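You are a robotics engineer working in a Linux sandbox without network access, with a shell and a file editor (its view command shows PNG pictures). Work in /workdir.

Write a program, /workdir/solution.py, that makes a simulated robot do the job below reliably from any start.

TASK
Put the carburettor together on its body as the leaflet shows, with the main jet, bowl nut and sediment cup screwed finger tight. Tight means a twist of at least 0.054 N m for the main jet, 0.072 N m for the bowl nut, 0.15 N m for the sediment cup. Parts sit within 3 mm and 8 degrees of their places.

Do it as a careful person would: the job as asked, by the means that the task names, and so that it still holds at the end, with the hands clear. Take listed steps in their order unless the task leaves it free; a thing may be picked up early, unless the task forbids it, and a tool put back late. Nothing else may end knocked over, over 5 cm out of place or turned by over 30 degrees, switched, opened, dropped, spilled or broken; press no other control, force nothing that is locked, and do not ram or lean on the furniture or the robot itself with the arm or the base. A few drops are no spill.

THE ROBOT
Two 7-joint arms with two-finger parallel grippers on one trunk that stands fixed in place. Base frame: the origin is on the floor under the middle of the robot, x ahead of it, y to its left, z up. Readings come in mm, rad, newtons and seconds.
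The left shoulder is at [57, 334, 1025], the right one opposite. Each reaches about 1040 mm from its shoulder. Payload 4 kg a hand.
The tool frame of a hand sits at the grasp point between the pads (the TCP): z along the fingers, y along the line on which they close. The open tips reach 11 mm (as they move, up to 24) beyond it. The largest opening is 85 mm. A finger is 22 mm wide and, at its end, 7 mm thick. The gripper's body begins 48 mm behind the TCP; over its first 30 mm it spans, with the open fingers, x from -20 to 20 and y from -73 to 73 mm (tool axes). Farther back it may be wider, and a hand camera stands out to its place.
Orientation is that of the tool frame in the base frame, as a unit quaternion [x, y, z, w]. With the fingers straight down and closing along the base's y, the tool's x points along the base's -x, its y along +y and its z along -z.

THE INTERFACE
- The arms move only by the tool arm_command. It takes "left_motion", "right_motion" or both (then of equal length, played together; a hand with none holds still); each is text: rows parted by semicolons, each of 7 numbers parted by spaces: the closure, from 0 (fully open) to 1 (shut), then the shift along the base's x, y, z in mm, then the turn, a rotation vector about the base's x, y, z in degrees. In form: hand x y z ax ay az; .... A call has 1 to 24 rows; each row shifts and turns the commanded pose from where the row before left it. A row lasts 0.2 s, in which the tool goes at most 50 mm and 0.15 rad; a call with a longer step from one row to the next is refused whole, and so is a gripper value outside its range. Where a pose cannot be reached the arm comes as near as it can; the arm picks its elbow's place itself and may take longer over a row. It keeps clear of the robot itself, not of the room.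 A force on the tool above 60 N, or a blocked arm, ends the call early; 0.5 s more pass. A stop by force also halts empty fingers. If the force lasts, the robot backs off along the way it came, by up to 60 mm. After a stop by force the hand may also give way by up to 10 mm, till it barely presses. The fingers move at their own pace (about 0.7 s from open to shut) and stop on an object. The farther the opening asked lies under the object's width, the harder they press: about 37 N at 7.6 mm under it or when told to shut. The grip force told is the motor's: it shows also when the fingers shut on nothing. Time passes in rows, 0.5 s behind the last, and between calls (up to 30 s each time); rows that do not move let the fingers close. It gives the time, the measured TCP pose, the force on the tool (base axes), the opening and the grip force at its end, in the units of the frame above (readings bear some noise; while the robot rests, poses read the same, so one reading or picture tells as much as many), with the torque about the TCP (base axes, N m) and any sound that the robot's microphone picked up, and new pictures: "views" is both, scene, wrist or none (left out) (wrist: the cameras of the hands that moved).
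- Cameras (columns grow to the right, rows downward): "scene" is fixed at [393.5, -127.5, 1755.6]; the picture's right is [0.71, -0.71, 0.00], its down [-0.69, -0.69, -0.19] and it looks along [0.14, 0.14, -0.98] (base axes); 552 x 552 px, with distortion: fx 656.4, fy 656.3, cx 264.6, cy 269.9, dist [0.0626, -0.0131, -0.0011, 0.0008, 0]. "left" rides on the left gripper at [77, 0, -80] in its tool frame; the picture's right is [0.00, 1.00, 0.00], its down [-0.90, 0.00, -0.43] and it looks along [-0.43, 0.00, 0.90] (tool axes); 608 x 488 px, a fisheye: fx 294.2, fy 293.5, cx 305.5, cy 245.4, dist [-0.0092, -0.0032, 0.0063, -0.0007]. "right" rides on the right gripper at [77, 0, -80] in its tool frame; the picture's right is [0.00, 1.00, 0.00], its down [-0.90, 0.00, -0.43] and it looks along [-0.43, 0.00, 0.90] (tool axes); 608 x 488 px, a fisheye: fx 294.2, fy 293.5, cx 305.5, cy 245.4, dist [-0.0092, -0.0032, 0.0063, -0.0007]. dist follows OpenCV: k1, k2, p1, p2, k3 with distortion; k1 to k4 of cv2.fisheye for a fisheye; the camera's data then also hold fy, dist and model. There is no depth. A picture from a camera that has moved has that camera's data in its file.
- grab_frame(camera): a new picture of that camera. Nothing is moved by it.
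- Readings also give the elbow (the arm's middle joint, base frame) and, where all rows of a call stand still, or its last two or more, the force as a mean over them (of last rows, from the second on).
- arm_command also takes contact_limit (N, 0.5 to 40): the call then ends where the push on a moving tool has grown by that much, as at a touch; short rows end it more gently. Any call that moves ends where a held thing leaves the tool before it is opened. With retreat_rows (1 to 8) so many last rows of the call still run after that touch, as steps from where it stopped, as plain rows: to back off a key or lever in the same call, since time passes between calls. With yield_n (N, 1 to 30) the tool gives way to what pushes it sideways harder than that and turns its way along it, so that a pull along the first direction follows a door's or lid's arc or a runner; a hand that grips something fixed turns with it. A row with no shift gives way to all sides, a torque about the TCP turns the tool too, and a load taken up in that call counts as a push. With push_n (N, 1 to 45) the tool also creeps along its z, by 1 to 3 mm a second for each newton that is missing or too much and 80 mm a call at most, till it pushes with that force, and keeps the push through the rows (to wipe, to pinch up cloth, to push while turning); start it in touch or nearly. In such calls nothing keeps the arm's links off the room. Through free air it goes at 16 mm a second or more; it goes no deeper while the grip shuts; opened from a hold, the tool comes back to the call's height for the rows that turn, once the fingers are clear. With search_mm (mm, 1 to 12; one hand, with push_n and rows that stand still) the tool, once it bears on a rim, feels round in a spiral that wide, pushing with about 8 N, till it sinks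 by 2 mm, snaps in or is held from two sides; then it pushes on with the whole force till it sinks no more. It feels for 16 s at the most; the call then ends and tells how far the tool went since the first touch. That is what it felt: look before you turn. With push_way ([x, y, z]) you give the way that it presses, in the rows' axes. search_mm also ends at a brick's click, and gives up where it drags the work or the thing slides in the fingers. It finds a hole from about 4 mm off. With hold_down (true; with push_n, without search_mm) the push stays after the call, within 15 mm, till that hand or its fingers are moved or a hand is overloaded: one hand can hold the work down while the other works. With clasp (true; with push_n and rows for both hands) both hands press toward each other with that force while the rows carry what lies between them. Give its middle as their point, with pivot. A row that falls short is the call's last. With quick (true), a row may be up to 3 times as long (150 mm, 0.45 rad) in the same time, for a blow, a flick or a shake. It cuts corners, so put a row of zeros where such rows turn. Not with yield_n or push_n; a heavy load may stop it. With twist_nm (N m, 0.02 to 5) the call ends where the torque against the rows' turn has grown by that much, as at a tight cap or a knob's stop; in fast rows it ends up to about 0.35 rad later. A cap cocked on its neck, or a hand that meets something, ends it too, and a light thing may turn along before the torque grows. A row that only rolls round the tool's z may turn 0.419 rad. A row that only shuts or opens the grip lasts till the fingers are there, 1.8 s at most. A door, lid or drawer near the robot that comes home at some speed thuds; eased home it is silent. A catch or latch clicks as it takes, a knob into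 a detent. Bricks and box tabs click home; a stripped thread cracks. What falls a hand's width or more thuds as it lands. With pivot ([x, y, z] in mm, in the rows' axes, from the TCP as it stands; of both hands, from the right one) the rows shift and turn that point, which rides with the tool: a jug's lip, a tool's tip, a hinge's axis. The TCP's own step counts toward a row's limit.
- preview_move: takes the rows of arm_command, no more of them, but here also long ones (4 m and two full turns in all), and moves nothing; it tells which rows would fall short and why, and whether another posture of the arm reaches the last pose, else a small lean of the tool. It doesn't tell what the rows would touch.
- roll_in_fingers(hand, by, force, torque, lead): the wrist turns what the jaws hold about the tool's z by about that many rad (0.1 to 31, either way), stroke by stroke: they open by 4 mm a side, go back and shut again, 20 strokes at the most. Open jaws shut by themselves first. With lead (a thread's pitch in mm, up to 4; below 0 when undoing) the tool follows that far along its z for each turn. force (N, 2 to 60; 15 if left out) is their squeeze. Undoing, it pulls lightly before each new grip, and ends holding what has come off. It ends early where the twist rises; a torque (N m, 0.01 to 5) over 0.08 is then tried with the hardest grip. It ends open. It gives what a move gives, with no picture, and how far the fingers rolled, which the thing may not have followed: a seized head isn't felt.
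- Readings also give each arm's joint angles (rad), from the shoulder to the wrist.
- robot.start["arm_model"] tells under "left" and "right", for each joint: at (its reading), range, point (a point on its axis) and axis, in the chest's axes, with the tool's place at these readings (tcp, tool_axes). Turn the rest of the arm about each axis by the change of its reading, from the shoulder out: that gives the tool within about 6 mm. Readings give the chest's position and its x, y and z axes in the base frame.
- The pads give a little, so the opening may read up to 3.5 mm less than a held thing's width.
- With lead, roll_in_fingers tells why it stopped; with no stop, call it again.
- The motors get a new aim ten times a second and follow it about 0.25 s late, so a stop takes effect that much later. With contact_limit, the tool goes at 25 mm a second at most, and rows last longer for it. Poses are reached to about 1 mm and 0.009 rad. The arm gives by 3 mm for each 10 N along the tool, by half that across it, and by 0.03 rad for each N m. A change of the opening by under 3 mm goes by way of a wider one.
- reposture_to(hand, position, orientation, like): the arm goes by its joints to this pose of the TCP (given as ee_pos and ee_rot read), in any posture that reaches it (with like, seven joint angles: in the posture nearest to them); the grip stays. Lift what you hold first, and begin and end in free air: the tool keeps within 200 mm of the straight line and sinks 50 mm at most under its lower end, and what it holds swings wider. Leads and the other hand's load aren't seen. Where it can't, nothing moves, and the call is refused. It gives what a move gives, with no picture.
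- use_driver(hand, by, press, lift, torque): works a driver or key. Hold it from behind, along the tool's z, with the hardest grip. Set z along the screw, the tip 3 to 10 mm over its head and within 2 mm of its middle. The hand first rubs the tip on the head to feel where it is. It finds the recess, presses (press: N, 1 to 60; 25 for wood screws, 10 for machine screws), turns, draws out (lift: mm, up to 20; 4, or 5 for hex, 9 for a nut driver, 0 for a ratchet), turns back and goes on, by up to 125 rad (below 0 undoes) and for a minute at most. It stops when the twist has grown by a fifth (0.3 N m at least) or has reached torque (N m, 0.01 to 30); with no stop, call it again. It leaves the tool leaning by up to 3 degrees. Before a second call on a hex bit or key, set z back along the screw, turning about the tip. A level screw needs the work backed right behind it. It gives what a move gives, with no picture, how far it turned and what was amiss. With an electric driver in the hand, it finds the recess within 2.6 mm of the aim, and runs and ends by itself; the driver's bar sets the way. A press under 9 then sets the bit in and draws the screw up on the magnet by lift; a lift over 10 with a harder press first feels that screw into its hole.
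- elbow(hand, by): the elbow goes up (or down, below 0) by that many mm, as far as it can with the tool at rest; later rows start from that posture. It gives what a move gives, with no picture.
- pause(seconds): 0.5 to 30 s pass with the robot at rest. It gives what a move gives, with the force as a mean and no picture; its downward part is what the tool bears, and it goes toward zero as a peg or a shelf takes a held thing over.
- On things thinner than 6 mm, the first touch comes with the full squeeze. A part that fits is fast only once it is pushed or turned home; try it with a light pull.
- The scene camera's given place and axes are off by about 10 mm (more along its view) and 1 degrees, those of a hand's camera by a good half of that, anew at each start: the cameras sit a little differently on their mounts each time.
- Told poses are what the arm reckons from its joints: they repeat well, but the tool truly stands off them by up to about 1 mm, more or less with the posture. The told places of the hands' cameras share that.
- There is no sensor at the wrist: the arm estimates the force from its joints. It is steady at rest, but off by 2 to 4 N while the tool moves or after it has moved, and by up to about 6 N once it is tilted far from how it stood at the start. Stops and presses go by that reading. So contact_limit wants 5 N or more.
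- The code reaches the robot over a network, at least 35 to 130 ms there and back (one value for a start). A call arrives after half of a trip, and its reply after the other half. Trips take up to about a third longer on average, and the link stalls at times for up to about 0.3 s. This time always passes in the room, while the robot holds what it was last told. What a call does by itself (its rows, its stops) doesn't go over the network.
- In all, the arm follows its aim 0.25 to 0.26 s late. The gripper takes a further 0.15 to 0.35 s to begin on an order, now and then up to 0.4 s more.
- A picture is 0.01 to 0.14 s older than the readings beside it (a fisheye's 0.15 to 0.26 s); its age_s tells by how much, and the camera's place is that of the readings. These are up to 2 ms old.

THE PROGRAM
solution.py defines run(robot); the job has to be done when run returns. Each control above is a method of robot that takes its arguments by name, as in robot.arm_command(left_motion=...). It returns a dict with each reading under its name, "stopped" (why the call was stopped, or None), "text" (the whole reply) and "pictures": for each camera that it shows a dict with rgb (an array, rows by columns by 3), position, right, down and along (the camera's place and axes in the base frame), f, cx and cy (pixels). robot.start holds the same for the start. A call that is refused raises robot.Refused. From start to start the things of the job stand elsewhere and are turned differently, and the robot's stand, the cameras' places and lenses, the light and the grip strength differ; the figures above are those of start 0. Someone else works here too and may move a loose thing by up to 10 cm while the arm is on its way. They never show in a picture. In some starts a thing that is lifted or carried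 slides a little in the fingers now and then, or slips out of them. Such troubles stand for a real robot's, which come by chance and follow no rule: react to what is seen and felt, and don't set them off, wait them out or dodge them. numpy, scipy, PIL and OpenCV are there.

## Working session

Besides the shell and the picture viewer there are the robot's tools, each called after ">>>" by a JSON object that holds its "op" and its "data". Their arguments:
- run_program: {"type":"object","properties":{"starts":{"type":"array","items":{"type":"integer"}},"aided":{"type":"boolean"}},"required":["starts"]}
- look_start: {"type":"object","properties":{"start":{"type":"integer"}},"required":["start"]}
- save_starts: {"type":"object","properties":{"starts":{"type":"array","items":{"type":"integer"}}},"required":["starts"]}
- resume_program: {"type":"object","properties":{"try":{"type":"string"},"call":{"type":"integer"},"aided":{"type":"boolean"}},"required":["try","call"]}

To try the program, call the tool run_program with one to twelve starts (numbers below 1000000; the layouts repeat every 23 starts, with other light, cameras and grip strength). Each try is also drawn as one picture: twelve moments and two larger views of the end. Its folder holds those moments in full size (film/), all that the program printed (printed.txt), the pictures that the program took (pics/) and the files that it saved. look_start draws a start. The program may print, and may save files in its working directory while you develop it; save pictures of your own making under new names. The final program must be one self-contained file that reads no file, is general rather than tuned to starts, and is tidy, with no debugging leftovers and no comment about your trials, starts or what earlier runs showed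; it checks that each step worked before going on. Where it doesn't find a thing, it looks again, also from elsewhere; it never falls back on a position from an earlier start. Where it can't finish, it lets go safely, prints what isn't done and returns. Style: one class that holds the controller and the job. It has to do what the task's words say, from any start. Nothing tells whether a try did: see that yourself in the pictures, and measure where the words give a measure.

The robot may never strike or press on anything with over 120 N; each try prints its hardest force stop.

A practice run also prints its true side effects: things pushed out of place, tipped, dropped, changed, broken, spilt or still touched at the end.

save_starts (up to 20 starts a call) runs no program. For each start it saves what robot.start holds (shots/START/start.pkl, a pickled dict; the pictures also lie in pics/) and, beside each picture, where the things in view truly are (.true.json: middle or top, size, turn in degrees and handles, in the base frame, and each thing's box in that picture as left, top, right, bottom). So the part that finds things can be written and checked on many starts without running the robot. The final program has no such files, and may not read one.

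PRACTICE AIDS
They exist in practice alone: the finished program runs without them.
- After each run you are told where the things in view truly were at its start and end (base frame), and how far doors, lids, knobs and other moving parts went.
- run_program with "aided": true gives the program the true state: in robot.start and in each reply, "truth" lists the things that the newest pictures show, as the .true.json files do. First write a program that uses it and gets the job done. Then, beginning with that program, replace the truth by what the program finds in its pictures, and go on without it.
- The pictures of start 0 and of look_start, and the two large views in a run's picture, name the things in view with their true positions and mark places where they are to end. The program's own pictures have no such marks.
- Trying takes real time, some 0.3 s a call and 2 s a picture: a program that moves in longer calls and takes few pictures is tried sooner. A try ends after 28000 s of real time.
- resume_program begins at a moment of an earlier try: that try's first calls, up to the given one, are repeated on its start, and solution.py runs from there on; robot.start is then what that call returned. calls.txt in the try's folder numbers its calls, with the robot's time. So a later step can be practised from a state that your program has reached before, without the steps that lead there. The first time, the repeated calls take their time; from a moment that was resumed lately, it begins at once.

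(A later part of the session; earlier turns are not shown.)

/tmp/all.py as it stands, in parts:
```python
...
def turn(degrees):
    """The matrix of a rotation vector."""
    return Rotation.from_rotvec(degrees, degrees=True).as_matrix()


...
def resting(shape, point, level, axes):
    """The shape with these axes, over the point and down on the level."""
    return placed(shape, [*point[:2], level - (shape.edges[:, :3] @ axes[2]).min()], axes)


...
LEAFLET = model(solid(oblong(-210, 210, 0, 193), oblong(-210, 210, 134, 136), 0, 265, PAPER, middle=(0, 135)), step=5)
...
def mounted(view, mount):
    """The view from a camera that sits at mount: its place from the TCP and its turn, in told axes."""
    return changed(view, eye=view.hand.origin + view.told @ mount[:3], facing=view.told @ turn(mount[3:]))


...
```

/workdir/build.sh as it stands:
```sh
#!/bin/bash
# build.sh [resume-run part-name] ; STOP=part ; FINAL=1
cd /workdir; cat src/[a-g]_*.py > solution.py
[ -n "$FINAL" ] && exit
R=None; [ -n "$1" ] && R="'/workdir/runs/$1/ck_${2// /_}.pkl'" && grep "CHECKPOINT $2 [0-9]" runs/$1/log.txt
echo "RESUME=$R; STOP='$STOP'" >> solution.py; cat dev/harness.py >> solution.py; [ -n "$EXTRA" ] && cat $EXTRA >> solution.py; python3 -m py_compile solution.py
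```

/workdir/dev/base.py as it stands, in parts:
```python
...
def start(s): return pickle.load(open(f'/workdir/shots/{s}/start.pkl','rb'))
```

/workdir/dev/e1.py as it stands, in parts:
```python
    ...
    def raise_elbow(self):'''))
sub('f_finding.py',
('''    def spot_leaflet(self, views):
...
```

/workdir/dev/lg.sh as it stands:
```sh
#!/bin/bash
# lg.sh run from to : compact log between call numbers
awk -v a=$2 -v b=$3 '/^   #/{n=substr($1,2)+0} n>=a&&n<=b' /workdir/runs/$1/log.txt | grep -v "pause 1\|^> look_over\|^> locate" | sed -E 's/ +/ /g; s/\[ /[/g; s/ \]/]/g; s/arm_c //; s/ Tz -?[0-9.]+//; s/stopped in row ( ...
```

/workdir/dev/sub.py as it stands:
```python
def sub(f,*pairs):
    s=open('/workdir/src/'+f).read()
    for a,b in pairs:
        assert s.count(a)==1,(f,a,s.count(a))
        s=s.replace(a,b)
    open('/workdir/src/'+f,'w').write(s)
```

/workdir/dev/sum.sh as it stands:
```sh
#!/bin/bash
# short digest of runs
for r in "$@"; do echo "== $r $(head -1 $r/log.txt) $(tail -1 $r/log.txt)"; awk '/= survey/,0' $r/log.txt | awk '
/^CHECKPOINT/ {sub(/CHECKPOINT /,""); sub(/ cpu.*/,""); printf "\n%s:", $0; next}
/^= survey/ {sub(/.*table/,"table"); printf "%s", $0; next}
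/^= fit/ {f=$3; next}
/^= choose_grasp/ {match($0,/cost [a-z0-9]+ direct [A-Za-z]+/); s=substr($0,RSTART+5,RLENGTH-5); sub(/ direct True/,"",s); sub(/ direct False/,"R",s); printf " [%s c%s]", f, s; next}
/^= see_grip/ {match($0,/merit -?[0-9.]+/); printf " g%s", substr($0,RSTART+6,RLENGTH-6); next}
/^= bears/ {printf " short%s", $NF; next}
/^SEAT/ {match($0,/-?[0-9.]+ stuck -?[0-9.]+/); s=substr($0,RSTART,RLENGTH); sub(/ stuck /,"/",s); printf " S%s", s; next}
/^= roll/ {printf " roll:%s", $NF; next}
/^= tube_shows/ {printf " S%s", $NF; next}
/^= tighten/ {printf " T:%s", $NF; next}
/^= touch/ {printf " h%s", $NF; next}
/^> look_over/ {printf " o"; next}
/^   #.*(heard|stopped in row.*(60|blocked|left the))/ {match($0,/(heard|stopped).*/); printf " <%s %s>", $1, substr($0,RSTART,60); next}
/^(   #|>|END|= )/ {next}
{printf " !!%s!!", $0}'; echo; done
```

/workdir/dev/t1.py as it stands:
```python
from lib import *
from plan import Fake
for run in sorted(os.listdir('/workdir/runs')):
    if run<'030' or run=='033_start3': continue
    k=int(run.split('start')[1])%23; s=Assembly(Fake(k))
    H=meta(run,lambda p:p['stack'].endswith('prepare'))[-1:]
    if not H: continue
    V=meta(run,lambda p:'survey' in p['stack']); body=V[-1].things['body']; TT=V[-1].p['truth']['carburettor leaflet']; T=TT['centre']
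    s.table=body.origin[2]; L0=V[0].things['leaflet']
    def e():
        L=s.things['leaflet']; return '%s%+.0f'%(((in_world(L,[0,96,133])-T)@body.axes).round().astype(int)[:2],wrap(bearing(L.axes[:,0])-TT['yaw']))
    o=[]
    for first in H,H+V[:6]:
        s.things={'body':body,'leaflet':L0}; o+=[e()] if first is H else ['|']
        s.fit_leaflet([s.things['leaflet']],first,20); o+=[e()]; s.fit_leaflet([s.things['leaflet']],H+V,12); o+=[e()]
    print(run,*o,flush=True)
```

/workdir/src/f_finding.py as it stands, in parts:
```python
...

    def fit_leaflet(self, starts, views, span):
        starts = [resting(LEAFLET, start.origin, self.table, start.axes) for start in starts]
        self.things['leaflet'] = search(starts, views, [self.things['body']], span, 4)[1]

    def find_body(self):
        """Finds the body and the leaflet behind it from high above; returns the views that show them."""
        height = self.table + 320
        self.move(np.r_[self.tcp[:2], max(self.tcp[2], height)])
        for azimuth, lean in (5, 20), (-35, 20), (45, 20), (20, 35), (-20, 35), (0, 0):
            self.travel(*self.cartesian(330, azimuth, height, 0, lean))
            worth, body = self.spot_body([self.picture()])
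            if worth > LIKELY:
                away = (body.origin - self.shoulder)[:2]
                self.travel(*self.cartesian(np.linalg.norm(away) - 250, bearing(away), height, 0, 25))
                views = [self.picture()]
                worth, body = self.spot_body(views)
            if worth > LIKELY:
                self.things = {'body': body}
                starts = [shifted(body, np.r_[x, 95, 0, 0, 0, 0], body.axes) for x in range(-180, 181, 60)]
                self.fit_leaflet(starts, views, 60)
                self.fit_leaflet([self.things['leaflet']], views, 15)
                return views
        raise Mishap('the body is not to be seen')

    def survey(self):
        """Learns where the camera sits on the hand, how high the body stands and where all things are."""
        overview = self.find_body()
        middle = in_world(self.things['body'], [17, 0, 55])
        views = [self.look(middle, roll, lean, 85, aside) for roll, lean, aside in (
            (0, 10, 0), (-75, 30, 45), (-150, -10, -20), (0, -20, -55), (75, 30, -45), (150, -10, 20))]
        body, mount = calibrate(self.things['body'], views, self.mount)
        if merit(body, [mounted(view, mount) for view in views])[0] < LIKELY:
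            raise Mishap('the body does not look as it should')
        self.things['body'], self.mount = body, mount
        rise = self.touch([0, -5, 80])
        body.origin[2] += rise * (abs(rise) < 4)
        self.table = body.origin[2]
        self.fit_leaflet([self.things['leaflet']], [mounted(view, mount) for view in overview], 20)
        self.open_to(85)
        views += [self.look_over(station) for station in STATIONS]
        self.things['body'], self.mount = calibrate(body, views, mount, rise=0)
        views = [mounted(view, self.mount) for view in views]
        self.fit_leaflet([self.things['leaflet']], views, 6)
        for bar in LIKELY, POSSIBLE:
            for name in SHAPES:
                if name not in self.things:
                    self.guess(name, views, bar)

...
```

```bash
cd /workdir/dev && python3 - <<'E'
from sub import sub
sub('f_finding.py',
("        starts = [resting(LEAFLET, start.origin, self.table, start.axes) for start in starts]\n",
 "        starts = [resting(LEAFLET, start.origin, self.table, turn(way * Z) @ start.axes)\n                  for start in starts for way in ways]\n"),
("def fit_leaflet(self, starts, views, span):","def fit_leaflet(self, starts, views, span, ways=(-4, -2, 0, 2, 4)):"),
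("self.fit_leaflet(starts, views, 60)","self.fit_leaflet(starts, views, 60, [0])"),
("[mounted(view, mount) for view in overview], 20)","[mounted(view, mount) for view in overview + views], 20)"),
("        self.fit_leaflet([self.things['leaflet']], views, 6)\n","        self.fit_leaflet([self.things['leaflet']], views, 10)\n"))
E
sed -i "s/for first in H,H+V\[:6\]:/for first in H+V[:6],:/; s/H+V,12/V,10/; s/ if first is H else \['|'\]//" t1.py; python3 t1.py
```

```text
030_start13 [-1 10]+0 [0 2]-0 [-1  2]+0
030_start4 [2 7]+0 [-1  1]+0 [4 3]+0
031_start2 [9 4]+0 [0 2]-0 [0 1]-0
031_start7 [ 6 14]+2 [-1 -1]-0 [-1  0]-0
032_start0 [-3  7]-2 [-7  1]-0 [-9  2]-0
032_start15 [-4  7]-3 [0 0]-0 [0 0]-0
032_start16 [ 9 -6]-1 [3 1]+0 [0 2]-0
032_start9 [14 -7]+0 [1 0]+0 [0 1]-0
033_start1 [11  7]+0 [0 1]+0 [-1  1]+0
033_start10 [-1 -6]-0 [1 1]-0 [0 1]-0
033_start11 [-3  4]-0 [3 1]-0 [1 1]-1
033_start15 [-2  4]-3 [0 0]-0 [0 0]-0
033_start17 [ 1 12]+0 [1 1]+0 [0 1]+0
033_start19 [-4 -4]-0 [-1  0]+0 [-1  1]+0
033_start5 [13  5]+2 [2 1]-1 [1 0]-0
033_start6 [-10   4]-5 [-1  0]-1 [0 1]-1
033_start8 [5 3]-0 [3 1]+0 [1 2]-0
```

```bash
cd /workdir && ./build.sh
```

```text
(no output)
```

>>> {"op": "run_program", "data": {"starts": [3,5,6,11,17,19,12,14], "aided": true}}

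```text
start 3: the program ran to its end; ended at 1369 s after 659 calls; force stops 0; side effects: none; picture: runs/034_start3/film.png
truly, at the start (base frame, mm): emulsion tube middle [499.0, -98.0, 750.0], turned -17.0 degrees; float needle middle [494.0, -67.0, 750.0], turned -62.0 degrees; float middle [456.0, -37.0, 748.0], turned 134.0 degrees; hinge pin middle [553.0, -53.0, 755.0], turned -18.0 degrees; bowl seal middle [732.0, -252.0, 759.0], turned -60.0 degrees; float bowl middle [840.0, -161.0, 755.0], turned -100.0 degrees; fibre washer middle [495.0, 130.0, 761.0], turned -41.0 degrees; fuel strainer middle [606.0, -67.0, 751.0], turned -116.0 degrees; cup seal middle [556.0, 78.0, 761.0], turned -41.0 degrees; main jet middle [607.0, 16.0, 754.0], turned 131.0 degrees; bowl nut middle [362.0, 70.0, 745.0], turned -141.0 degrees; sediment cup middle [831.0, -270.0, 756.0], turned -127.0 degrees; jet board middle [493.0, 98.0, 750.0], turned -41.0 degrees; notched rest middle [552.0, -54.0, 747.0], turned -18.0 degrees
truly, at the end (base frame, mm): float middle [679.0, -36.0, 814.0], turned -46.0 degrees; bowl seal middle [679.0, -35.0, 801.0], turned 39.0 degrees; float bowl middle [678.0, -36.0, 817.0], turned -156.0 degrees; fibre washer middle [679.0, -35.0, 833.0], turned -48.0 degrees; fuel strainer middle [727.0, -84.0, 811.0], turned -131.0 degrees; cup seal middle [727.0, -84.0, 801.0], turned -37.0 degrees; main jet middle [679.0, -35.0, 829.0], turned -165.0 degrees; bowl nut middle [679.0, -35.0, 840.0], turned 90.0 degrees; sediment cup middle [727.0, -83.0, 819.0], turned 169.0 degrees; carburettor leaflet middle [846.0, 62.0, 873.0], turned -45.0 degrees; seal board middle [732.0, -252.0, 749.0], turned -60.0 degrees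; notched rest middle [552.0, -54.0, 747.0], turned -18.0 degrees; jet board middle [493.0, 98.0, 750.0], turned -41.0 degrees

start 5: the program ran to its end; ended at 1492 s after 780 calls; force stops 0; side effects: float carb cup is still touched; picture: runs/034_start5/film.png
truly, at the start (base frame, mm): emulsion tube middle [611.0, -93.0, 750.0], turned 70.0 degrees; float needle middle [414.0, 111.0, 750.0], turned -71.0 degrees; float middle [460.0, 229.0, 748.0], turned 60.0 degrees; hinge pin middle [626.0, -135.0, 755.0], turned -57.0 degrees; bowl seal middle [739.0, -271.0, 759.0], turned -70.0 degrees; float bowl middle [858.0, -344.0, 755.0], turned -154.0 degrees; fibre washer middle [505.0, 80.0, 761.0], turned -39.0 degrees; fuel strainer middle [658.0, -234.0, 751.0], turned -107.0 degrees; cup seal middle [568.0, 30.0, 761.0], turned -39.0 degrees; main jet middle [596.0, 214.0, 754.0], turned 57.0 degrees; bowl nut middle [726.0, -151.0, 745.0], turned 21.0 degrees; sediment cup middle [908.0, -228.0, 756.0], turned 20.0 degrees; jet board middle [505.0, 47.0, 750.0], turned -39.0 degrees; notched rest middle [625.0, -136.0, 747.0], turned -57.0 degrees; seal board middle [739.0, -271.0, 749.0], turned -70.0 degrees; carburettor leaflet middle [821.0, 61.0, 873.0], turned -49.0 degrees
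truly, at the end (base frame, mm): emulsion tube middle [679.0, -36.0, 804.0], turned 109.0 degrees; float middle [679.0, -35.0, 814.0], turned -45.0 degrees; bowl seal middle [678.0, -35.0, 801.0], turned 57.0 degrees; float bowl middle [679.0, -35.0, 817.0], turned 164.0 degrees; fibre washer middle [678.0, -35.0, 833.0], turned -50.0 degrees; fuel strainer middle [727.0, -83.0, 811.0], turned -72.0 degrees; cup seal middle [727.0, -83.0, 801.0], turned -28.0 degrees; main jet middle [679.0, -35.0, 829.0], turned -45.0 degrees; bowl nut middle [679.0, -35.0, 840.0], turned -67.0 degrees; sediment cup middle [726.0, -83.0, 838.0], turned -32.0 degrees; notched rest middle [625.0, -136.0, 747.0], turned -57.0 degrees; carburettor leaflet middle [821.0, 61.0, 873.0], turned -49.0 degrees; seal board middle [739.0, -271.0, 749.0], turned -70.0 degrees; jet board middle [505.0, 47.0, 750.0], turned -39.0 degrees

start 6: the program ran to its end; ended at 835 s after 416 calls; force stops 0; side effects: float carb bowl seal is still touched; picture: runs/034_start6/film.png
truly, at the start (base frame, mm): emulsion tube middle [460.0, -152.0, 750.0], turned -150.0 degrees; float needle middle [323.0, -28.0, 750.0], turned 111.0 degrees; float middle [539.0, 125.0, 748.0], turned -71.0 degrees; hinge pin middle [272.0, -43.0, 755.0], turned -97.0 degrees; bowl seal middle [310.0, -364.0, 759.0], turned -76.0 degrees; float bowl middle [310.0, -504.0, 755.0], turned -171.0 degrees; fibre washer middle [401.0, 99.0, 761.0], turned -98.0 degrees; fuel strainer middle [239.0, 59.0, 751.0], turned 120.0 degrees; cup seal middle [390.0, 20.0, 761.0], turned -98.0 degrees; main jet middle [312.0, -243.0, 754.0], turned -101.0 degrees; bowl nut middle [254.0, -136.0, 745.0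], turned 159.0 degrees; sediment cup middle [308.0, -154.0, 756.0], turned -167.0 degrees; carburettor leaflet middle [585.0, -203.0, 873.0], turned -87.0 degrees; seal board middle [310.0, -364.0, 749.0], turned -76.0 degrees; jet board middle [372.0, 83.0, 750.0], turned -98.0 degrees
truly, at the end (base frame, mm): emulsion tube middle [405.0, -155.0, 804.0], turned -78.0 degrees; float needle middle [389.0, -155.0, 804.0], turned 66.0 degrees; float middle [405.0, -155.0, 814.0], turned -91.0 degrees; hinge pin middle [385.0, -155.0, 819.0], turned -91.0 degrees; bowl seal middle [405.0, -153.0, 850.0], turned -29.0 degrees; float bowl middle [310.0, -504.0, 755.0], turned -171.0 degrees; fibre washer middle [401.0, 99.0, 761.0], turned -98.0 degrees; fuel strainer middle [239.0, 59.0, 751.0], turned 120.0 degrees; cup seal middle [390.0, 20.0, 761.0], turned -98.0 degrees; main jet middle [405.0, -155.0, 829.0], turned -90.0 degrees; bowl nut middle [254.0, -136.0, 745.0], turned 159.0 degrees; sediment cup middle [308.0, -154.0, 756.0], turned -167.0 degrees; carburettor leaflet middle [585.0, -203.0, 873.0], turned -87.0 degrees; notched rest middle [271.0, -43.0, 747.0], turned -97.0 degrees; jet board middle [372.0, 83.0, 750.0], turned -98.0 degrees; seal board middle [310.0, -364.0, 749.0], turned -76.0 degrees
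truly, parts that move: door lever turns from 0 (shut) to 40 (open) degrees: -0 at the start, -0 to -0 on the way, -0 at the end

start 11: the program ran to its end; ended at 1446 s after 652 calls; force stops 0; side effects: none; picture: runs/034_start11/film.png
truly, at the start (base frame, mm): emulsion tube middle [334.0, -376.0, 743.0], turned -166.0 degrees; float needle middle [469.0, -263.0, 750.0], turned -2.0 degrees; float middle [243.0, -289.0, 748.0], turned 140.0 degrees; hinge pin middle [321.0, -444.0, 755.0], turned -104.0 degrees; bowl seal middle [379.0, -690.0, 759.0], turned -72.0 degrees; float bowl middle [255.0, -535.0, 755.0], turned -82.0 degrees; fibre washer middle [394.0, -252.0, 761.0], turned -89.0 degrees; fuel strainer middle [461.0, -320.0, 751.0], turned 100.0 degrees; cup seal middle [395.0, -332.0, 761.0], turned -89.0 degrees; main jet middle [316.0, -496.0, 754.0], turned 37.0 degrees; bowl nut middle [466.0, -195.0, 745.0], turned 102.0 degrees; sediment cup middle [419.0, -596.0, 756.0], turned 38.0 degrees; door lever middle [616.0, 212.0, 1021.0], turned to -0.0 degrees (shut 0.0, open 40.0); seal board middle [379.0, -690.0, 749.0], turned -72.0 degrees; carburettor leaflet middle [599.0, -423.0, 873.0], turned -90.0 degrees; jet board middle [369.0, -273.0, 750.0], turned -89.0 degrees
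truly, at the end (base frame, mm): emulsion tube middle [405.0, -455.0, 804.0], turned 148.0 degrees; float middle [405.0, -456.0, 814.0], turned -91.0 degrees; hinge pin middle [385.0, -455.0, 819.0], turned 89.0 degrees; bowl seal middle [405.0, -455.0, 801.0], turned -23.0 degrees; float bowl middle [405.0, -455.0, 817.0], turned -38.0 degrees; fibre washer middle [405.0, -455.0, 833.0], turned -93.0 degrees; fuel strainer middle [406.0, -523.0, 811.0], turned 51.0 degrees; cup seal middle [405.0, -523.0, 801.0], turned -91.0 degrees; main jet middle [405.0, -455.0, 829.0], turned 31.0 degrees; bowl nut middle [405.0, -455.0, 840.0], turned -33.0 degrees; sediment cup middle [405.0, -523.0, 819.0], turned 60.0 degrees; carburettor leaflet middle [599.0, -423.0, 873.0], turned -90.0 degrees; notched rest middle [320.0, -444.0, 747.0], turned -104.0 degrees; seal board middle [379.0, -690.0, 749.0], turned -72.0 degrees; jet board middle [369.0, -273.0, 750.0], turned -89.0 degrees; door middle [616.0, 500.0, 999.0], turned to 0.0 degrees (shut 0.0, open 100.0)
truly, parts that move: door lever turns from 0 (shut) to 40 (open) degrees: -0 at the start, -0 to -0 on the way, -0 at the end; door turns from 0 (shut) to 100 (open) degrees: 0 at the start, 0 to 0 on the way, 0 at the end

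start 17: the program ran to its end; ended at 934 s after 503 calls; force stops 0; side effects: float carb washer is still touched; picture: runs/034_start17/film.png
truly, at the start (base frame, mm): emulsion tube middle [555.0, 162.0, 750.0], turned -175.0 degrees; float needle middle [582.0, -10.0, 750.0], turned -146.0 degrees; float middle [645.0, -108.0, 748.0], turned -132.0 degrees; hinge pin middle [573.0, -78.0, 755.0], turned -60.0 degrees; bowl seal middle [678.0, -214.0, 759.0], turned -70.0 degrees; float bowl middle [772.0, -120.0, 755.0], turned 23.0 degrees; fibre washer middle [503.0, 100.0, 761.0], turned -45.0 degrees; fuel strainer middle [619.0, 12.0, 746.0], turned -135.0 degrees; cup seal middle [559.0, 43.0, 761.0], turned -45.0 degrees; main jet middle [420.0, -1.0, 754.0], turned 24.0 degrees; bowl nut middle [499.0, -48.0, 745.0], turned 52.0 degrees; sediment cup middle [966.0, -146.0, 756.0], turned 45.0 degrees; notched rest middle [573.0, -79.0, 747.0], turned -60.0 degrees; light switch rocker middle [662.0, 379.0, 1243.0], turned to 7.0 degrees (shut -7.0, open 7.0); jet board middle [499.0, 67.0, 750.0], turned -45.0 degrees; door lever middle [357.0, 585.0, 1021.0], turned to -0.0 degrees (shut 0.0, open 40.0)
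truly, at the end (base frame, mm): float middle [678.0, -35.0, 814.0], turned -43.0 degrees; bowl seal middle [679.0, -36.0, 801.0], turned 53.0 degrees; float bowl middle [678.0, -35.0, 817.0], turned 83.0 degrees; fibre washer middle [640.0, -127.0, 741.0], turned 146.0 degrees; fuel strainer middle [619.0, 12.0, 746.0], turned -135.0 degrees; cup seal middle [559.0, 43.0, 761.0], turned -45.0 degrees; main jet middle [679.0, -35.0, 829.0], turned 15.0 degrees; bowl nut middle [499.0, -48.0, 745.0], turned 52.0 degrees; sediment cup middle [966.0, -146.0, 756.0], turned 45.0 degrees; notched rest middle [573.0, -79.0, 747.0], turned -60.0 degrees; seal board middle [678.0, -214.0, 749.0], turned -70.0 degrees; jet board middle [499.0, 67.0, 750.0], turned -45.0 degrees; door lever middle [357.0, 585.0, 1021.0], turned to -0.0 degrees (shut 0.0, open 40.0); carburettor leaflet middle [821.0, 99.0, 873.0], turned -45.0 degrees; light switch rocker middle [662.0, 379.0, 1243.0], turned to 7.0 degrees (shut -7.0, open 7.0)
truly, parts that move: light switch rocker turns from -7 (shut) to 7 (open) degrees: 7 at the start, 7 to 7 on the way, 7 at the end; door lever turns from 0 (shut) to 40 (open) degrees: -0 at the start, -0 to -0 on the way, -0 at the end

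start 19: the program ran to its end; ended at 1447 s after 498 calls; force stops 0; side effects: none; picture: runs/034_start19/film.png
truly, at the start (base frame, mm): emulsion tube middle [484.0, 151.0, 750.0], turned -166.0 degrees; float needle middle [573.0, -5.0, 750.0], turned 30.0 degrees; float middle [363.0, -197.0, 748.0], turned -80.0 degrees; hinge pin middle [351.0, -114.0, 755.0], turned -68.0 degrees; bowl seal middle [393.0, -374.0, 759.0], turned -86.0 degrees; float bowl middle [510.0, -353.0, 755.0], turned 19.0 degrees; fibre washer middle [461.0, 64.0, 761.0], turned -91.0 degrees; fuel strainer middle [546.0, -62.0, 751.0], turned 108.0 degrees; cup seal middle [460.0, -16.0, 761.0], turned -91.0 degrees; main jet middle [385.0, 210.0, 754.0], turned 121.0 degrees; bowl nut middle [426.0, -122.0, 745.0], turned 95.0 degrees; sediment cup middle [418.0, -483.0, 756.0], turned -15.0 degrees; door lever middle [716.0, 511.0, 1021.0], turned to -0.0 degrees (shut 0.0, open 40.0); jet board middle [434.0, 44.0, 750.0], turned -91.0 degrees; notched rest middle [351.0, -115.0, 747.0], turned -68.0 degrees; carburettor leaflet middle [695.0, -171.0, 873.0], turned -91.0 degrees
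truly, at the end (base frame, mm): emulsion tube middle [505.0, -155.0, 804.0], turned 153.0 degrees; float needle middle [489.0, -155.0, 804.0], turned -101.0 degrees; float middle [504.0, -155.0, 814.0], turned -91.0 degrees; hinge pin middle [485.0, -155.0, 819.0], turned 89.0 degrees; bowl seal middle [481.0, -177.0, 800.0], turned -21.0 degrees; float bowl middle [510.0, -353.0, 755.0], turned 19.0 degrees; fibre washer middle [461.0, 64.0, 761.0], turned -91.0 degrees; fuel strainer middle [546.0, -62.0, 751.0], turned 108.0 degrees; cup seal middle [460.0, -16.0, 761.0], turned -91.0 degrees; main jet middle [505.0, -155.0, 829.0], turned 90.0 degrees; bowl nut middle [426.0, -122.0, 745.0], turned 95.0 degrees; sediment cup middle [418.0, -483.0, 756.0], turned -15.0 degrees; seal board middle [393.0, -374.0, 749.0], turned -86.0 degrees
truly, parts that move: door lever turns from 0 (shut) to 40 (open) degrees: -0 at the start, -0 to -0 on the way, -0 at the end

start 12: the program ran to its end; ended at 1303 s after 612 calls; force stops 0; side effects: none; picture: runs/034_start12/film.png
truly, at the start (base frame, mm): emulsion tube middle [401.0, -39.0, 750.0], turned -113.0 degrees; float needle middle [570.0, 40.0, 750.0], turned 80.0 degrees; float middle [547.0, 134.0, 748.0], turned -174.0 degrees; hinge pin middle [594.0, -60.0, 755.0], turned -47.0 degrees; bowl seal middle [776.0, -238.0, 759.0], turned -40.0 degrees; float bowl middle [892.0, -325.0, 755.0], turned -118.0 degrees; fibre washer middle [488.0, 33.0, 761.0], turned -43.0 degrees; fuel strainer middle [827.0, -360.0, 751.0], turned 88.0 degrees; cup seal middle [547.0, -21.0, 761.0], turned -43.0 degrees; main jet middle [488.0, -120.0, 754.0], turned -155.0 degrees;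 bowl nut middle [695.0, -286.0, 745.0], turned 20.0 degrees; sediment cup middle [648.0, -225.0, 756.0], turned -144.0 degrees; jet board middle [485.0, 0.0, 750.0], turned -43.0 degrees; notched rest middle [594.0, -60.0, 747.0], turned -47.0 degrees; door lever middle [357.0, 514.0, 1021.0], turned to -0.0 degrees (shut 0.0, open 40.0); carburettor leaflet middle [851.0, -26.0, 873.0], turned -42.0 degrees
truly, at the end (base frame, mm): emulsion tube middle [679.0, -106.0, 804.0], turned -101.0 degrees; float middle [679.0, -106.0, 814.0], turned -46.0 degrees; bowl seal middle [679.0, -106.0, 801.0], turned 61.0 degrees; float bowl middle [679.0, -106.0, 817.0], turned -168.0 degrees; fibre washer middle [678.0, -106.0, 833.0], turned -49.0 degrees; fuel strainer middle [727.0, -154.0, 811.0], turned 133.0 degrees; cup seal middle [727.0, -154.0, 801.0], turned -31.0 degrees; main jet middle [679.0, -106.0, 829.0], turned -164.0 degrees; bowl nut middle [679.0, -106.0, 840.0], turned -87.0 degrees; sediment cup middle [727.0, -154.0, 819.0], turned -136.0 degrees; carburettor leaflet middle [851.0, -26.0, 873.0], turned -42.0 degrees; door lever middle [357.0, 514.0, 1021.0], turned to -0.0 degrees (shut 0.0, open 40.0); seal board middle [776.0, -238.0, 749.0], turned -40.0 degrees; notched rest middle [594.0, -60.0, 747.0], turned -47.0 degrees; jet board middle [485.0, 0.0, 750.0], turned -43.0 degrees; door middle [153.0, 718.0, 999.0], turned to 0.0 degrees (shut 0.0, open 100.0)
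truly, parts that move: door lever turns from 0 (shut) to 40 (open) degrees: -0 at the start, -0 to -0 on the way, -0 at the end; door turns from 0 (shut) to 100 (open) degrees: 0 at the start, 0 to 0 on the way, 0 at the end

start 14: the program ran to its end; ended at 1393 s after 662 calls; force stops 0; side effects: none; picture: runs/034_start14/film.png
truly, at the start (base frame, mm): emulsion tube middle [532.0, 168.0, 750.0], turned 159.0 degrees; float needle middle [370.0, 53.0, 750.0], turned 162.0 degrees; float middle [580.0, 133.0, 748.0], turned -49.0 degrees; hinge pin middle [580.0, -42.0, 755.0], turned -60.0 degrees; bowl seal middle [814.0, -193.0, 759.0], turned -25.0 degrees; float bowl middle [612.0, -130.0, 755.0], turned -72.0 degrees; fibre washer middle [487.0, 114.0, 761.0], turned -55.0 degrees; fuel strainer middle [640.0, 53.0, 751.0], turned -140.0 degrees; cup seal middle [533.0, 49.0, 761.0], turned -55.0 degrees; main jet middle [430.0, -31.0, 754.0], turned 70.0 degrees; bowl nut middle [318.0, 110.0, 745.0], turned -114.0 degrees; sediment cup middle [863.0, -318.0, 756.0], turned 96.0 degrees; door lever middle [357.0, 585.0, 1021.0], turned to -0.0 degrees (shut 0.0, open 40.0); notched rest middle [579.0, -42.0, 747.0], turned -60.0 degrees; jet board middle [477.0, 83.0, 750.0], turned -55.0 degrees; seal board middle [814.0, -193.0, 749.0], turned -25.0 degrees
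truly, at the end (base frame, mm): float needle middle [668.0, -47.0, 804.0], turned 146.0 degrees; float middle [679.0, -35.0, 814.0], turned -46.0 degrees; bowl seal middle [679.0, -36.0, 801.0], turned -28.0 degrees; float bowl middle [679.0, -35.0, 817.0], turned -48.0 degrees; fibre washer middle [678.0, -35.0, 833.0], turned -49.0 degrees; fuel strainer middle [727.0, -83.0, 811.0], turned -163.0 degrees; cup seal middle [727.0, -83.0, 801.0], turned -54.0 degrees; main jet middle [679.0, -35.0, 829.0], turned 74.0 degrees; bowl nut middle [679.0, -35.0, 840.0], turned 101.0 degrees; sediment cup middle [727.0, -83.0, 819.0], turned 30.0 degrees; carburettor leaflet middle [820.0, 98.0, 873.0], turned -45.0 degrees; seal board middle [811.0, -191.0, 749.0], turned -23.0 degrees; notched rest middle [579.0, -42.0, 747.0], turned -60.0 degrees; door lever middle [357.0, 585.0, 1021.0], turned to -0.0 degrees (shut 0.0, open 40.0); jet board middle [477.0, 83.0, 750.0], turned -55.0 degrees; light switch rocker middle [662.0, 379.0, 1243.0], turned to 7.0 degrees (shut -7.0, open 7.0)
truly, parts that move: door lever turns from 0 (shut) to 40 (open) degrees: -0 at the start, -0 to -0 on the way, -0 at the end; light switch rocker turns from -7 (shut) to 7 (open) degrees: 7 at the start, 7 to 7 on the way, 7 at the end
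```

```bash
cd /workdir && dev/sum.sh runs/034_start{5,6,17,19,14} | cut -c1-900
```

```text
== runs/034_start5 BEGIN 03:22:08 END cpu 253 real 2561
table 739.96 missing []
emulsion tube 55: [0.39 c0] g0.25 g0.16 g0.15 STrue
main jet 87: [0.31 c57R] g0.19 [0.32 c1] g0.24 g0.14 g0.18 roll:True T:True h-0.10
float needle 164: [0.37 c0] g0.30 g0.24 g0.11 S0.27/0.20
float 204: [0.52 c2] g0.53 g0.49 g0.50 short8.2 g0.51 S0.52/0.52
hinge pin 245: [0.22 c0] g0.25 !!hinge pin: it has slid in the fingers!! [0.35 c5] g0.33 g0.30 g0.32 S0.20/0.21
bowl seal 311: [0.63 c19] <#326 stopped in row 1 (right hand): the held thing left the tool;> !!bowl seal: the fingers missed it!! [0.53 c14] g0.56 !!bowl seal: the arm did not get there!! [0.70 c3] <#370 stopped in row 1 (right hand): the held thing left the tool;> !!bowl seal: the fingers missed it!! [0.72 c3] g0.59 !!bowl seal: the arm did not get there!! [0.72 c4] g0.62 !!bowl seal: the arm did not get there!! !!While making room: the arm did not get there!! !!While making room: the arm did not get there!! !!While making room: the arm did not get there!! !!While making room: the arm did not get there!! !!While making room: the arm did not get there!! [0.66 c3] g0.52 g0.37 g0.41 S0.55/0.56
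float bowl 469: [0.44 c55R] g0.44 [0.43 c0] g0.32 g0.30 g0.31 S0.43/0.43
fibre washer 531: [0.54 c1] g0.47 g0.33 g0.33 S0.54/0.53
bowl nut 568: [0.41 c2] g0.29 g0.34 g0.32 roll:True T:True h-0.30
fuel strainer 640: [0.35 c0] g0.31 g0.28 g0.27 S0.36/0.38
cup seal 680: [0.58 c0] g0.56 g0.49 g0.45 S0.46/0.44
sediment cup 721: [0.48 c65R] g0.38 [0.38 c0] g0.28 g0.11 g0.09 short2.8 g0.11 short2.9 !!sediment cup: it has slid in the fingers!!
== runs/034_start6 BEGIN 03:22:58 END cpu 308 real 1590
table 740.16 missing []
emulsion tube 57: [0.20 c15] !!emulsion tube: it has been moved!! [0.23 c59R] g0.10 [0.41 c0] g0.24 g0.27 g0.31 STrue
main jet 131: [0.34 c1] g0.24 g0.25 g0.23 roll:True T:True h0.40
float needle 183: [0.39 c0] g0.41 g0.34 g0.15 S0.25/0.25
float 222: [0.50 c0] g0.47 g0.49 g0.51 S0.48/0.48
hinge pin 262: [0.29 c1] g0.40 g0.40 g0.44 short0.6 S0.20/0.21
bowl seal 298: [0.60 c20] !!bowl seal: the fingers missed it!! [0.61 c20] !!bowl seal: it slipped out of the fingers!! [0.62 c19] <#353 stopped in row 4 (right hand): the held thing left the tool;> !!bowl seal: it slipped out of the fingers!! [0.54 c19] <#373 stopped in row 4 (right hand): the held thing left the tool;> !!bowl seal: it slipped out of the fingers!! [0.52 c19] !!bowl seal: the fingers missed it!! [0.60 c20] g0.38 !!bowl seal: it has slid in the fingers!!
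== runs/034_start17 BEGIN 03:22:11 END cpu 253 real 1723
table 739.36 missing []
emulsion tube 55: [0.36 c0] g0.22 g0.18 g0.18 STrue
main jet 93: [0.33 c0] g0.24 g0.20 g0.19 roll:True T:True h0.50
float needle 137: [0.31 c0] g0.31 g0.23 g0.08 S0.26/0.21
float 175: o [0.51 c1] g0.41 !!float: it has slid in the fingers!! [0.51 c2] g0.51 g0.51 g0.50 S0.51/0.50
hinge pin 254: [0.27 c0] g0.36 g0.34 g0.36 S0.23/0.23
bowl seal 291: [0.67 c17] g0.58 g0.55 g0.54 S0.36/0.38 S0.40/0.40 !!bowl seal: it is not in its seat!! S0.52/0.48
float bowl 343: [0.48 c5] g0.43 g0.38 g0.37 short6.5 g0.41 short0.5 S0.43/0.44
fibre washer 404: [0.57 c3] g0.46 !!fibre washer: it has slid in the fingers!! [0.65 c3] !!fibre washer: the fingers missed it!! <#449 stopped in row 3 (right hand): the held thing left the tool;> [0.63 c5] !!fibre washer: the fingers missed it!! <#467 stopped in row 4 (right hand): the held thing left the tool;> [0.63 c5] !!fibre washer: the fingers missed it!! <#486 stopped in row 4 (right hand): the held thing left the tool;> [0.63 c4] !!fibre washer: the fingers missed it!!
== runs/034_start19 BEGIN 03:22:58 END cpu 804 real 2541
table 739.96 missing []
emulsion tube 56: [0.35 c0] g0.25 g0.20 g0.21 STrue
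main jet 96: [0.33 c1] g0.23 g0.23 g0.23 roll:True T:True h0.10
float needle 145: [0.28 c2] g0.25 g0.29 g0.12 S0.20/0.23
float 185: [0.47 c0] g0.49 g0.48 g0.49 short6.8 g0.43 S0.49/0.48
hinge pin 226: [0.25 c0] g0.30 !!hinge pin: it has slid in the fingers!! [0.32 c5] g0.50 g0.37 g0.38 S0.15/0.21
bowl seal 291: [0.64 c19] !!bowl seal: the fingers missed it!! [0.64 c19] <#326 stopped in row 1 (right hand): the held thing left the tool;> !!bowl seal: the fingers missed it!! [0.50 c19] !!bowl seal: the fingers missed it!! [0.53 c18] g0.63 <#369 stopped in row 13 (right hand): the held thing left the tool> !!bowl seal: it slipped out of the fingers!! S0.09/0.16 S0.12/0.17 o o o o o o o o o o o o o o o o o o o o o o o o o o o o !!bowl seal: it is not to be found!! !!Not put in: bowl seal, float bowl, fibre washer, bowl nut, fuel strainer, cup seal, sediment cup!!
== runs/034_start14 BEGIN 03:22:10 END cpu 246 real 2439
table 740.06 missing []
emulsion tube 55: [0.37 c0] g0.28 g0.17 g0.23 STrue
main jet 95: [0.33 c0] g0.26 g0.19 g0.21 roll:True T:True h0.20
float needle 141: [0.36 c0] g0.30 g0.27 g0.17 S0.25/0.19
float 181: [0.48 c5] g0.53 g0.44 g0.51 S0.50/0.50
hinge pin 217: [0.23 c0] g0.30 g0.39 g0.33 S0.28/0.29
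bowl seal 259: [0.68 c23] !!bowl seal: the fingers missed it!! [0.67 c24] !!bowl seal: the fingers missed it!! [0.57 c24] !!bowl seal: the fingers missed it!! [0.55 c17] g0.56 g0.46 g0.47 S0.34/0.36 S0.33/0.36 !!bowl seal: it is not in its seat!! S0.49/0.48
float bowl 357: [0.46 c0] g0.34 g0.31 g0.31 short6.6 g0.30 short6.1 g0.30 short0.4 S0.44/0.44
fibre washer 411: [0.57 c1] g0.47 g0.44 g0.39 S0.54/0.53
bowl nut 447: [0.46 c1] g0.51 g0.43 g0.36 roll:True T:True h-0.20
fuel strainer 510: [0.42 c1] g0.30 g0.28 g0.30 S0.35/0.38
cup seal 546: [0.62 c0] g0.58 g0.57 g0.50 S0.45/0.45
sediment cup 592: [0.54 c55R] g0.30 [0.38 c0] g0.30 g0.21 g0.22 roll:True T:True h0.10 !!The carburettor is together.!!
```

```bash
cd /workdir && dev/lg.sh 034_start6 305 416 | grep -v "^ #[0-9]* [0-9]* elbow" | head -130
```

```text
 #306 634 10 [315. -390.2 804.1] [10.2 -0.1] F [-0.2 -1.1 0.9] g 60.1 0.1 
 #307 636 1 [315. -390.2 804.1] [10.2 -0.1] F [-0.1 -1.1 1.4] g 15.5 0.0 
 #308 637 1 [314.9 -389.3 792.2] [10.6 -0.1] F [-0.7 -0.9 0.8] g 15.5 0.1 
 #311 640 5 cl [315. -390.6 782.6] [10.1 0.] F [-1. -0.3 0.7] g 15.5 0.0 
 #312 641 3 cl [315.7 -390.6 782.3] [10.1 0.] F [-0.5 -0.3 1.6] g 15.5 0.0 STOP3 the force on the tool change
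 #313 642 1 [315.7 -390.6 782.4] [10.1 0.] F [-0.6 -0.1 1.1] g 3.6 0.1 
bowl seal: the fingers missed it
> recover
 #315 644 1 [315.7 -390.6 782.3] [10.2 0.] F [-0.8 -0.3 1.3] g 7.2 0.0 
 #316 646 5 [314.9 -390.1 812.] [10.2 0.] F [0. 0.1 0.9] g 7.2 0.0 
 #317 647 1 [315.1 -390.1 812.3] [10.2 0.] F [-0.2 -0.2 0.4] g 60.1 0.1 
 #318 649 6 [320.3 -356.5 828.5] [37.3 -10.] F [-0.4 -0.9 1.1] g 60.1 0.2 
 #321 653 14 [318.3 -372.4 827.7] [-52.5 -10.] F [-0.9 1.3 -0.7] g 60.1 0.1 
= fit 0.61 bowl seal at [310.39 -364.19 759.01] tilt 0 | err [0.4 -0.2 0.] true tilt 0
= choose_grasp bowl seal cost 20 direct True (array([-0. , 26.95, 23.91]), array([-130., 0.]))
> pick bowl seal
 #324 669 6 [322.1 -340.1 804.] [-27.1 -0.2] F [-1.3 -1.3 1.2] g 60.1 0.0 
 #325 670 1 [322. -339.8 804.2] [-26.9 -0.2] F [-1.5 -1.6 0.7] g 15.1 0.1 
 #326 671 1 [322.1 -340.2 792.4] [-26.9 0.2] F [-0.7 -0.6 0.1] g 15.1 0.0 
 #329 674 5 cl [323.1 -340.2 783.2] [-27.4 -0.1] F [-0.4 -0.4 0.9] g 15.1 0.1 
 #330 675 3 cl [323.3 -339.8 782.4] [-27.4 -0.1] F [-0.5 -1.1 0.6] g 15.1 0.0 STOP2 the force on the tool change
 #331 676 1 [323.5 -339.9 783.3] [-27.4 -0.4] F [-1.5 0.3 3.3] g 4.0 6.7 
 #333 678 4 [323.9 -340.2 788.1] [-27.4 -0.3] F [-0.7 -0.6 0.7] g 2.5 4.9 
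bowl seal: it slipped out of the fingers
> recover
 #334 680 1 [323.8 -340.2 788.] [-27.4 -0.3] F [-0.7 -0.8 0.9] g 6.1 0.0 
 #335 682 5 [323.8 -339.9 818.4] [-27.4 -0.2] F [-2.1 -0.5 -0.5] g 6.1 0.1 
 #336 683 1 [323.8 -340. 818.2] [-27.4 -0.3] F [-2.1 -0.6 -0.4] g 60.1 0.0 
 #337 685 6 [318.2 -374.3 819.6] [-52.7 -9.9] F [-1. 0.5 1.] g 60.1 0.0 
 #340 690 14 [321.3 -356.6 819.] [37.3 -10.] F [-0.4 -0.9 1.3] g 60.1 0.1 
= fit 0.62 bowl seal at [316.57 -368.45 759.04] tilt 0 | err [0.6 0.6 0.] true tilt 0
= choose_grasp bowl seal cost 19 direct True (array([0. , 26.95, 23.91]), array([-120., 0.]))
> pick bowl seal
 #343 708 9 [323.9 -342.1 804.4] [-16.6 -0.2] F [-1.4 -1.7 0.2] g 60.1 0.0 
 #344 710 1 [323.9 -342. 804.5] [-16.6 -0.2] F [-1.5 -1.4 -0.1] g 15.5 0.1 
 #345 710 1 [324.1 -343. 792.1] [-16.6 -0.2] F [-1.2 -0.9 1.2] g 15.5 0.1 
 #348 713 5 cl [325.1 -343.3 782.3] [-16.8 0.1] F [-1.4 -1.8 0.1] g 15.5 0.0 
 #349 714 1 [324.4 -342.2 782.2] [-16.8 0.1] F [-1.7 -2.1 -0.2] g 15.5 0.1 
 #350 715 3 cl [324.7 -342.2 782.2] [-16.8 0.1] F [-1.1 -1.3 0.8] g 15.5 0.0 STOP3 the force on the tool change
 #351 716 1 [324.8 -342.2 782.2] [-16.8 0.1] F [-0.8 -1.3 0.] g 4.7 26.7 
 #353 719 4 [324.7 -342.3 787.4] [-16.8 0.2] F [-0.6 -0.3 -0.1] g 2.2 0.1 STOP4 the held thing left the tool
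bowl seal: it slipped out of the fingers
> recover
 #354 719 1 [324.7 -342.3 787.4] [-16.8 0.1] F [-0.7 -0.3 -0.2] g 6.1 0.1 
 #355 721 5 [324. -342.2 817.7] [-16.8 0.1] F [-1.1 -0.7 0.5] g 6.1 0.0 
 #356 722 1 [324.2 -342.3 817.9] [-16.8 0.2] F [-1.1 -0.5 0.3] g 60.5 0.0 
 #357 724 5 [319.2 -368.4 819.2] [-38.3 -0.] F [-0.9 -0.3 -0.5] g 60.5 0.1 
 #360 728 12 [326.9 -360.9 819.4] [36.5 -10.] F [-0.9 0.2 1.1] g 60.5 0.0 
= fit 0.54 bowl seal at [315.81 -365.09 759.12] tilt 0 | err [-0.2 -0.1 0.1] true tilt 0
= choose_grasp bowl seal cost 19 direct True (array([-0. , -26.95, 23.91]), array([-0., 0.]))
> pick bowl seal
 #363 746 7 [316.3 -392.3 804.] [0.3 -0.3] F [-0.9 0.8 0.1] g 60.5 0.1 
 #364 748 1 [316.4 -392.2 804.] [0.3 -0.3] F [-0.8 0.6 0.5] g 14.8 0.1 
 #365 748 1 [315.2 -391.4 792.5] [0.9 0.1] F [-0.5 0.3 0.3] g 14.8 0.1 
 #368 751 5 cl [317.1 -392.4 783.1] [0.9 -0.1] F [-0.3 -1. -0.2] g 14.8 0.1 
 #369 752 1 [316.2 -391.5 783.] [0.9 -0.1] F [-0.3 -1.3 0.2] g 14.8 0.1 
 #370 753 3 cl [316.6 -391.6 782.4] [0.8 -0.] F [-0.4 -1. 1.6] g 14.8 0.1 STOP3 the force on the tool change
 #371 754 1 [316.5 -391.6 782.5] [0.9 -0.1] F [-0.4 -0.8 0.8] g 4.7 9.4 
 #373 756 4 [316.2 -392.1 785.] [0.9 -0.1] F [-0.3 0.3 0.3] g 2.2 0.0 STOP4 the held thing left the tool
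bowl seal: it slipped out of the fingers
> recover
 #374 758 1 [316.1 -392. 785.] [0.8 -0.1] F [0. 0.5 0.1] g 6.1 0.0 
 #375 759 5 [315.9 -392. 815.2] [0.9 -0.] F [-1.4 -0.6 0.2] g 6.1 0.0 
 #376 761 1 [315.9 -392. 815.] [0.8 -0.] F [-1.2 -0.3 0.5] g 60.5 0.1 
 #377 763 7 [325.7 -358.2 819.] [37. -10.2] F [-1.3 -0.5 1.3] g 60.5 0.0 
 #380 767 14 [322.6 -375. 819.4] [-52.7 -9.9] F [-0.1 -0.3 -1.2] g 60.5 0.1 
= fit 0.52 bowl seal at [315.7 -366.65 759.11] tilt 0 | err [0.7 0.4 0.1] true tilt 0
= choose_grasp bowl seal cost 19 direct True (array([0. , -26.95, 23.91]), array([20., 0.]))
> pick bowl seal
 #383 784 12 [324.9 -392.1 804.5] [19.9 -0.1] F [-1.3 0.3 0.3] g 60.5 0.1 
 #384 786 1 [324.9 -392.1 804.6] [19.8 -0.] F [-1.5 0.3 0.3] g 15.1 0.1 
 #385 786 1 [324.5 -392.2 791.8] [19.8 -0.1] F [0. -0.1 0.1] g 15.1 0.1 
 #388 789 5 cl [324.8 -391.9 783.1] [19.3 -0.1] F [-0.8 -1.4 0.7] g 15.1 0.0 
 #389 790 3 cl [325.4 -391.9 782.3] [19.3 -0.] F [-1.8 -1.2 0.4] g 15.1 0.1 STOP3 the force on the tool change
 #390 792 1 [324.5 -392.4 782.2] [18.9 -0.] F [-1.8 -0.8 0.2] g 4.7 27.2 
bowl seal: the fingers missed it
> recover
 #392 794 1 [324.5 -392.3 782.2] [18.8 -0.] F [-1.9 -1.4 0.2] g 6.1 0.0 
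 #393 795 5 [324.7 -391.9 812.] [18.8 -0.] F [-0.2 -1. -1.3] g 6.1 0.0 
 #394 797 1 [324.2 -391.8 811.8] [18.9 -0.2] F [-0.5 -1.3 -0.8] g 60.5 0.1 
 #395 798 5 [326. -359.7 828.3] [37.3 -9.8] F [-0.9 -0.8 0.9] g 60.5 0.3 
 #398 803 14 [322.7 -376.1 828.7] [-53.4 -10.] F [-0.6 0.1 -0.6] g 60.5 0.1 
= fit 0.60 bowl seal at [314.09 -366.79 759.09] tilt 0 | err [1.1 0.2 0.1] true tilt 0
= choose_grasp bowl seal cost 20 direct True (array([-0. , 26.95, 23.91]), array([130., 0.]))
> pick bowl seal
 #401 819 5 [329.7 -344.6 804.5] [-36.4 -0.5] F [0.6 -0.2 0.] g 60.5 0.1 
 #402 820 1 [330.2 -344.9 804.3] [-36.3 -0.4] F [-0.2 -0.4 1.] g 15.5 0.0 
 #403 821 1 [329.5 -345.6 791.7] [-36.4 0.] F [-0.7 -0.3 -0.1] g 15.5 0.0 
 #406 824 5 cl [330. -345. 782.5] [-35.7 -0.1] F [-0.9 -0.4 0.8] g 15.5 0.1 
 #407 825 3 cl [330.8 -345.1 782.2] [-35.7 -0.1] F [-0.4 -0.8 0.8] g 15.5 0.1 STOP3 the force on the tool change
 #408 826 1 [330.8 -345.1 782.3] [-35.7 -0.1] F [-0.6 -0.2 0.] g 4.7 27.2 
 #410 829 4 [330.7 -345. 788.] [-35.7 -0.] F [-0.4 -0.4 1.2] g 4.7 27.5 
 #411 830 3 [330.1 -345. 806.9] [-35.7 -0.] F [-1.8 -0.5 0.1] g 4.7 27.5 
= see_grip [-0.82 26.94 22.73] [-0.7 0.3] merit 0.38 bowl seal at [313.68 -366.44 784.41] tilt 1 | err [-0.3 0.6 -1.6] true tilt 4
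> insert bowl seal
 #414 834 12 [406.7 -125.2 870.9] [-0.3 0.2] F [-0.3 0.3 1.3] g 4.7 27.0 
= SLID [0.22 26.94 19.84] [0.2 -2.6] bowl seal at [406.54 -152.42 850.87] tilt 3 | err [1.5 0.6 0.9] true tilt 4
bowl seal: it has slid in the fingers
END cpu 308 real 1590
```

```bash
cd /workdir && for r in runs/03[1-4]_*; do echo "$r $(dev/sum.sh $r | grep '^bowl seal' | cut -c1-60) $(grep -m1 'choose_grasp bowl seal' $r/log.txt | sed 's/.*direct//')"; done | cut -c1-200
```

```text
runs/031_start2 bowl seal 283: [0.65 c16] g0.55 g0.44 g0.43 S0.60/0.60 S0.57  True (array([-0.  , 26.95, 20.91]), array([0., 0.]))
runs/031_start7 bowl seal 268: [0.65 c17] g0.54 g0.49 g0.47 S0.56/0.57 S0.56  True (array([-0.  , 26.95, 20.91]), array([-90.,   0.]))
runs/032_start0 bowl seal 264: [0.62 c17] g0.48 g0.38 g0.41 S0.55/0.55 S0.52  True (array([-0.  , 26.95, 20.91]), array([0., 0.]))
runs/032_start15  
runs/032_start16 bowl seal 269: [0.65 c16] g0.41 !!bowl seal: it has slid in   True (array([-0.  , 26.95, 20.91]), array([-180.,    0.]))
runs/032_start9 bowl seal 291: [0.65 c16] g0.54 g0.58 g0.57 S0.56/0.57 S0.54  True (array([ -0.  , -26.95,  20.91]), array([-90.,   0.]))
runs/033_start1 bowl seal 316: [0.65 c16] g0.56 g0.55 g0.54 S0.56/0.55 S0.54  True (array([  0.  , -26.95,  20.91]), array([90.,  0.]))
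runs/033_start10 bowl seal 279: [0.66 c16] g0.57 g0.46 g0.43 S0.57/0.57 S0.54  True (array([-0.  , 26.95, 20.91]), array([180.,   0.]))
runs/033_start11  
runs/033_start15 bowl seal 291: [0.64 c19] g0.59 <#313 stopped in row 5 (righ  True (array([ -0.  , -26.95,  23.91]), array([130.,   0.]))
runs/033_start17  
runs/033_start19  
runs/033_start3  
runs/033_start5  
runs/033_start6  
runs/033_start8 bowl seal 366: [0.67 c16] g0.57 g0.48 g0.47 S0.56/0.57 S0.56  True (array([-0.  , 26.95, 20.91]), array([0., 0.]))
runs/034_start11 bowl seal 345: [0.68 c16] g0.55 g0.45 g0.41 S0.57/0.59  True (array([ 0.  , 26.95, 20.91]), array([-180.,    0.]))
runs/034_start12 bowl seal 266: [0.67 c18] g0.61 g0.59 g0.62 S0.32/0.34 S0.35  True (array([ -0.  , -26.95,  20.91]), array([0., 0.]))
runs/034_start14 bowl seal 259: [0.68 c23] !!bowl seal: the fingers missed it  True (array([  0.02, -26.95,  23.91]), array([-170.,    6.]))
runs/034_start17 bowl seal 291: [0.67 c17] g0.58 g0.55 g0.54 S0.36/0.38 S0.40  True (array([  0.  , -26.95,  20.91]), array([180.,   0.]))
runs/034_start19 bowl seal 291: [0.64 c19] !!bowl seal: the fingers missed it  True (array([  0.  , -26.95,  23.91]), array([80.,  0.]))
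runs/034_start3 bowl seal 278: [0.65 c17] g0.55 g0.48 g0.43 S0.56/0.57  True (array([ 0.  , 26.95, 20.91]), array([-90.,   0.]))
runs/034_start5 bowl seal 311: [0.63 c19] <#326 stopped in row 1 (right hand  True (array([ -0.  , -26.95,  23.91]), array([170.,   0.]))
runs/034_start6 bowl seal 298: [0.60 c20] !!bowl seal: the fingers missed it  True (array([ -0.  , -26.95,  23.91]), array([-90.,   0.]))
```

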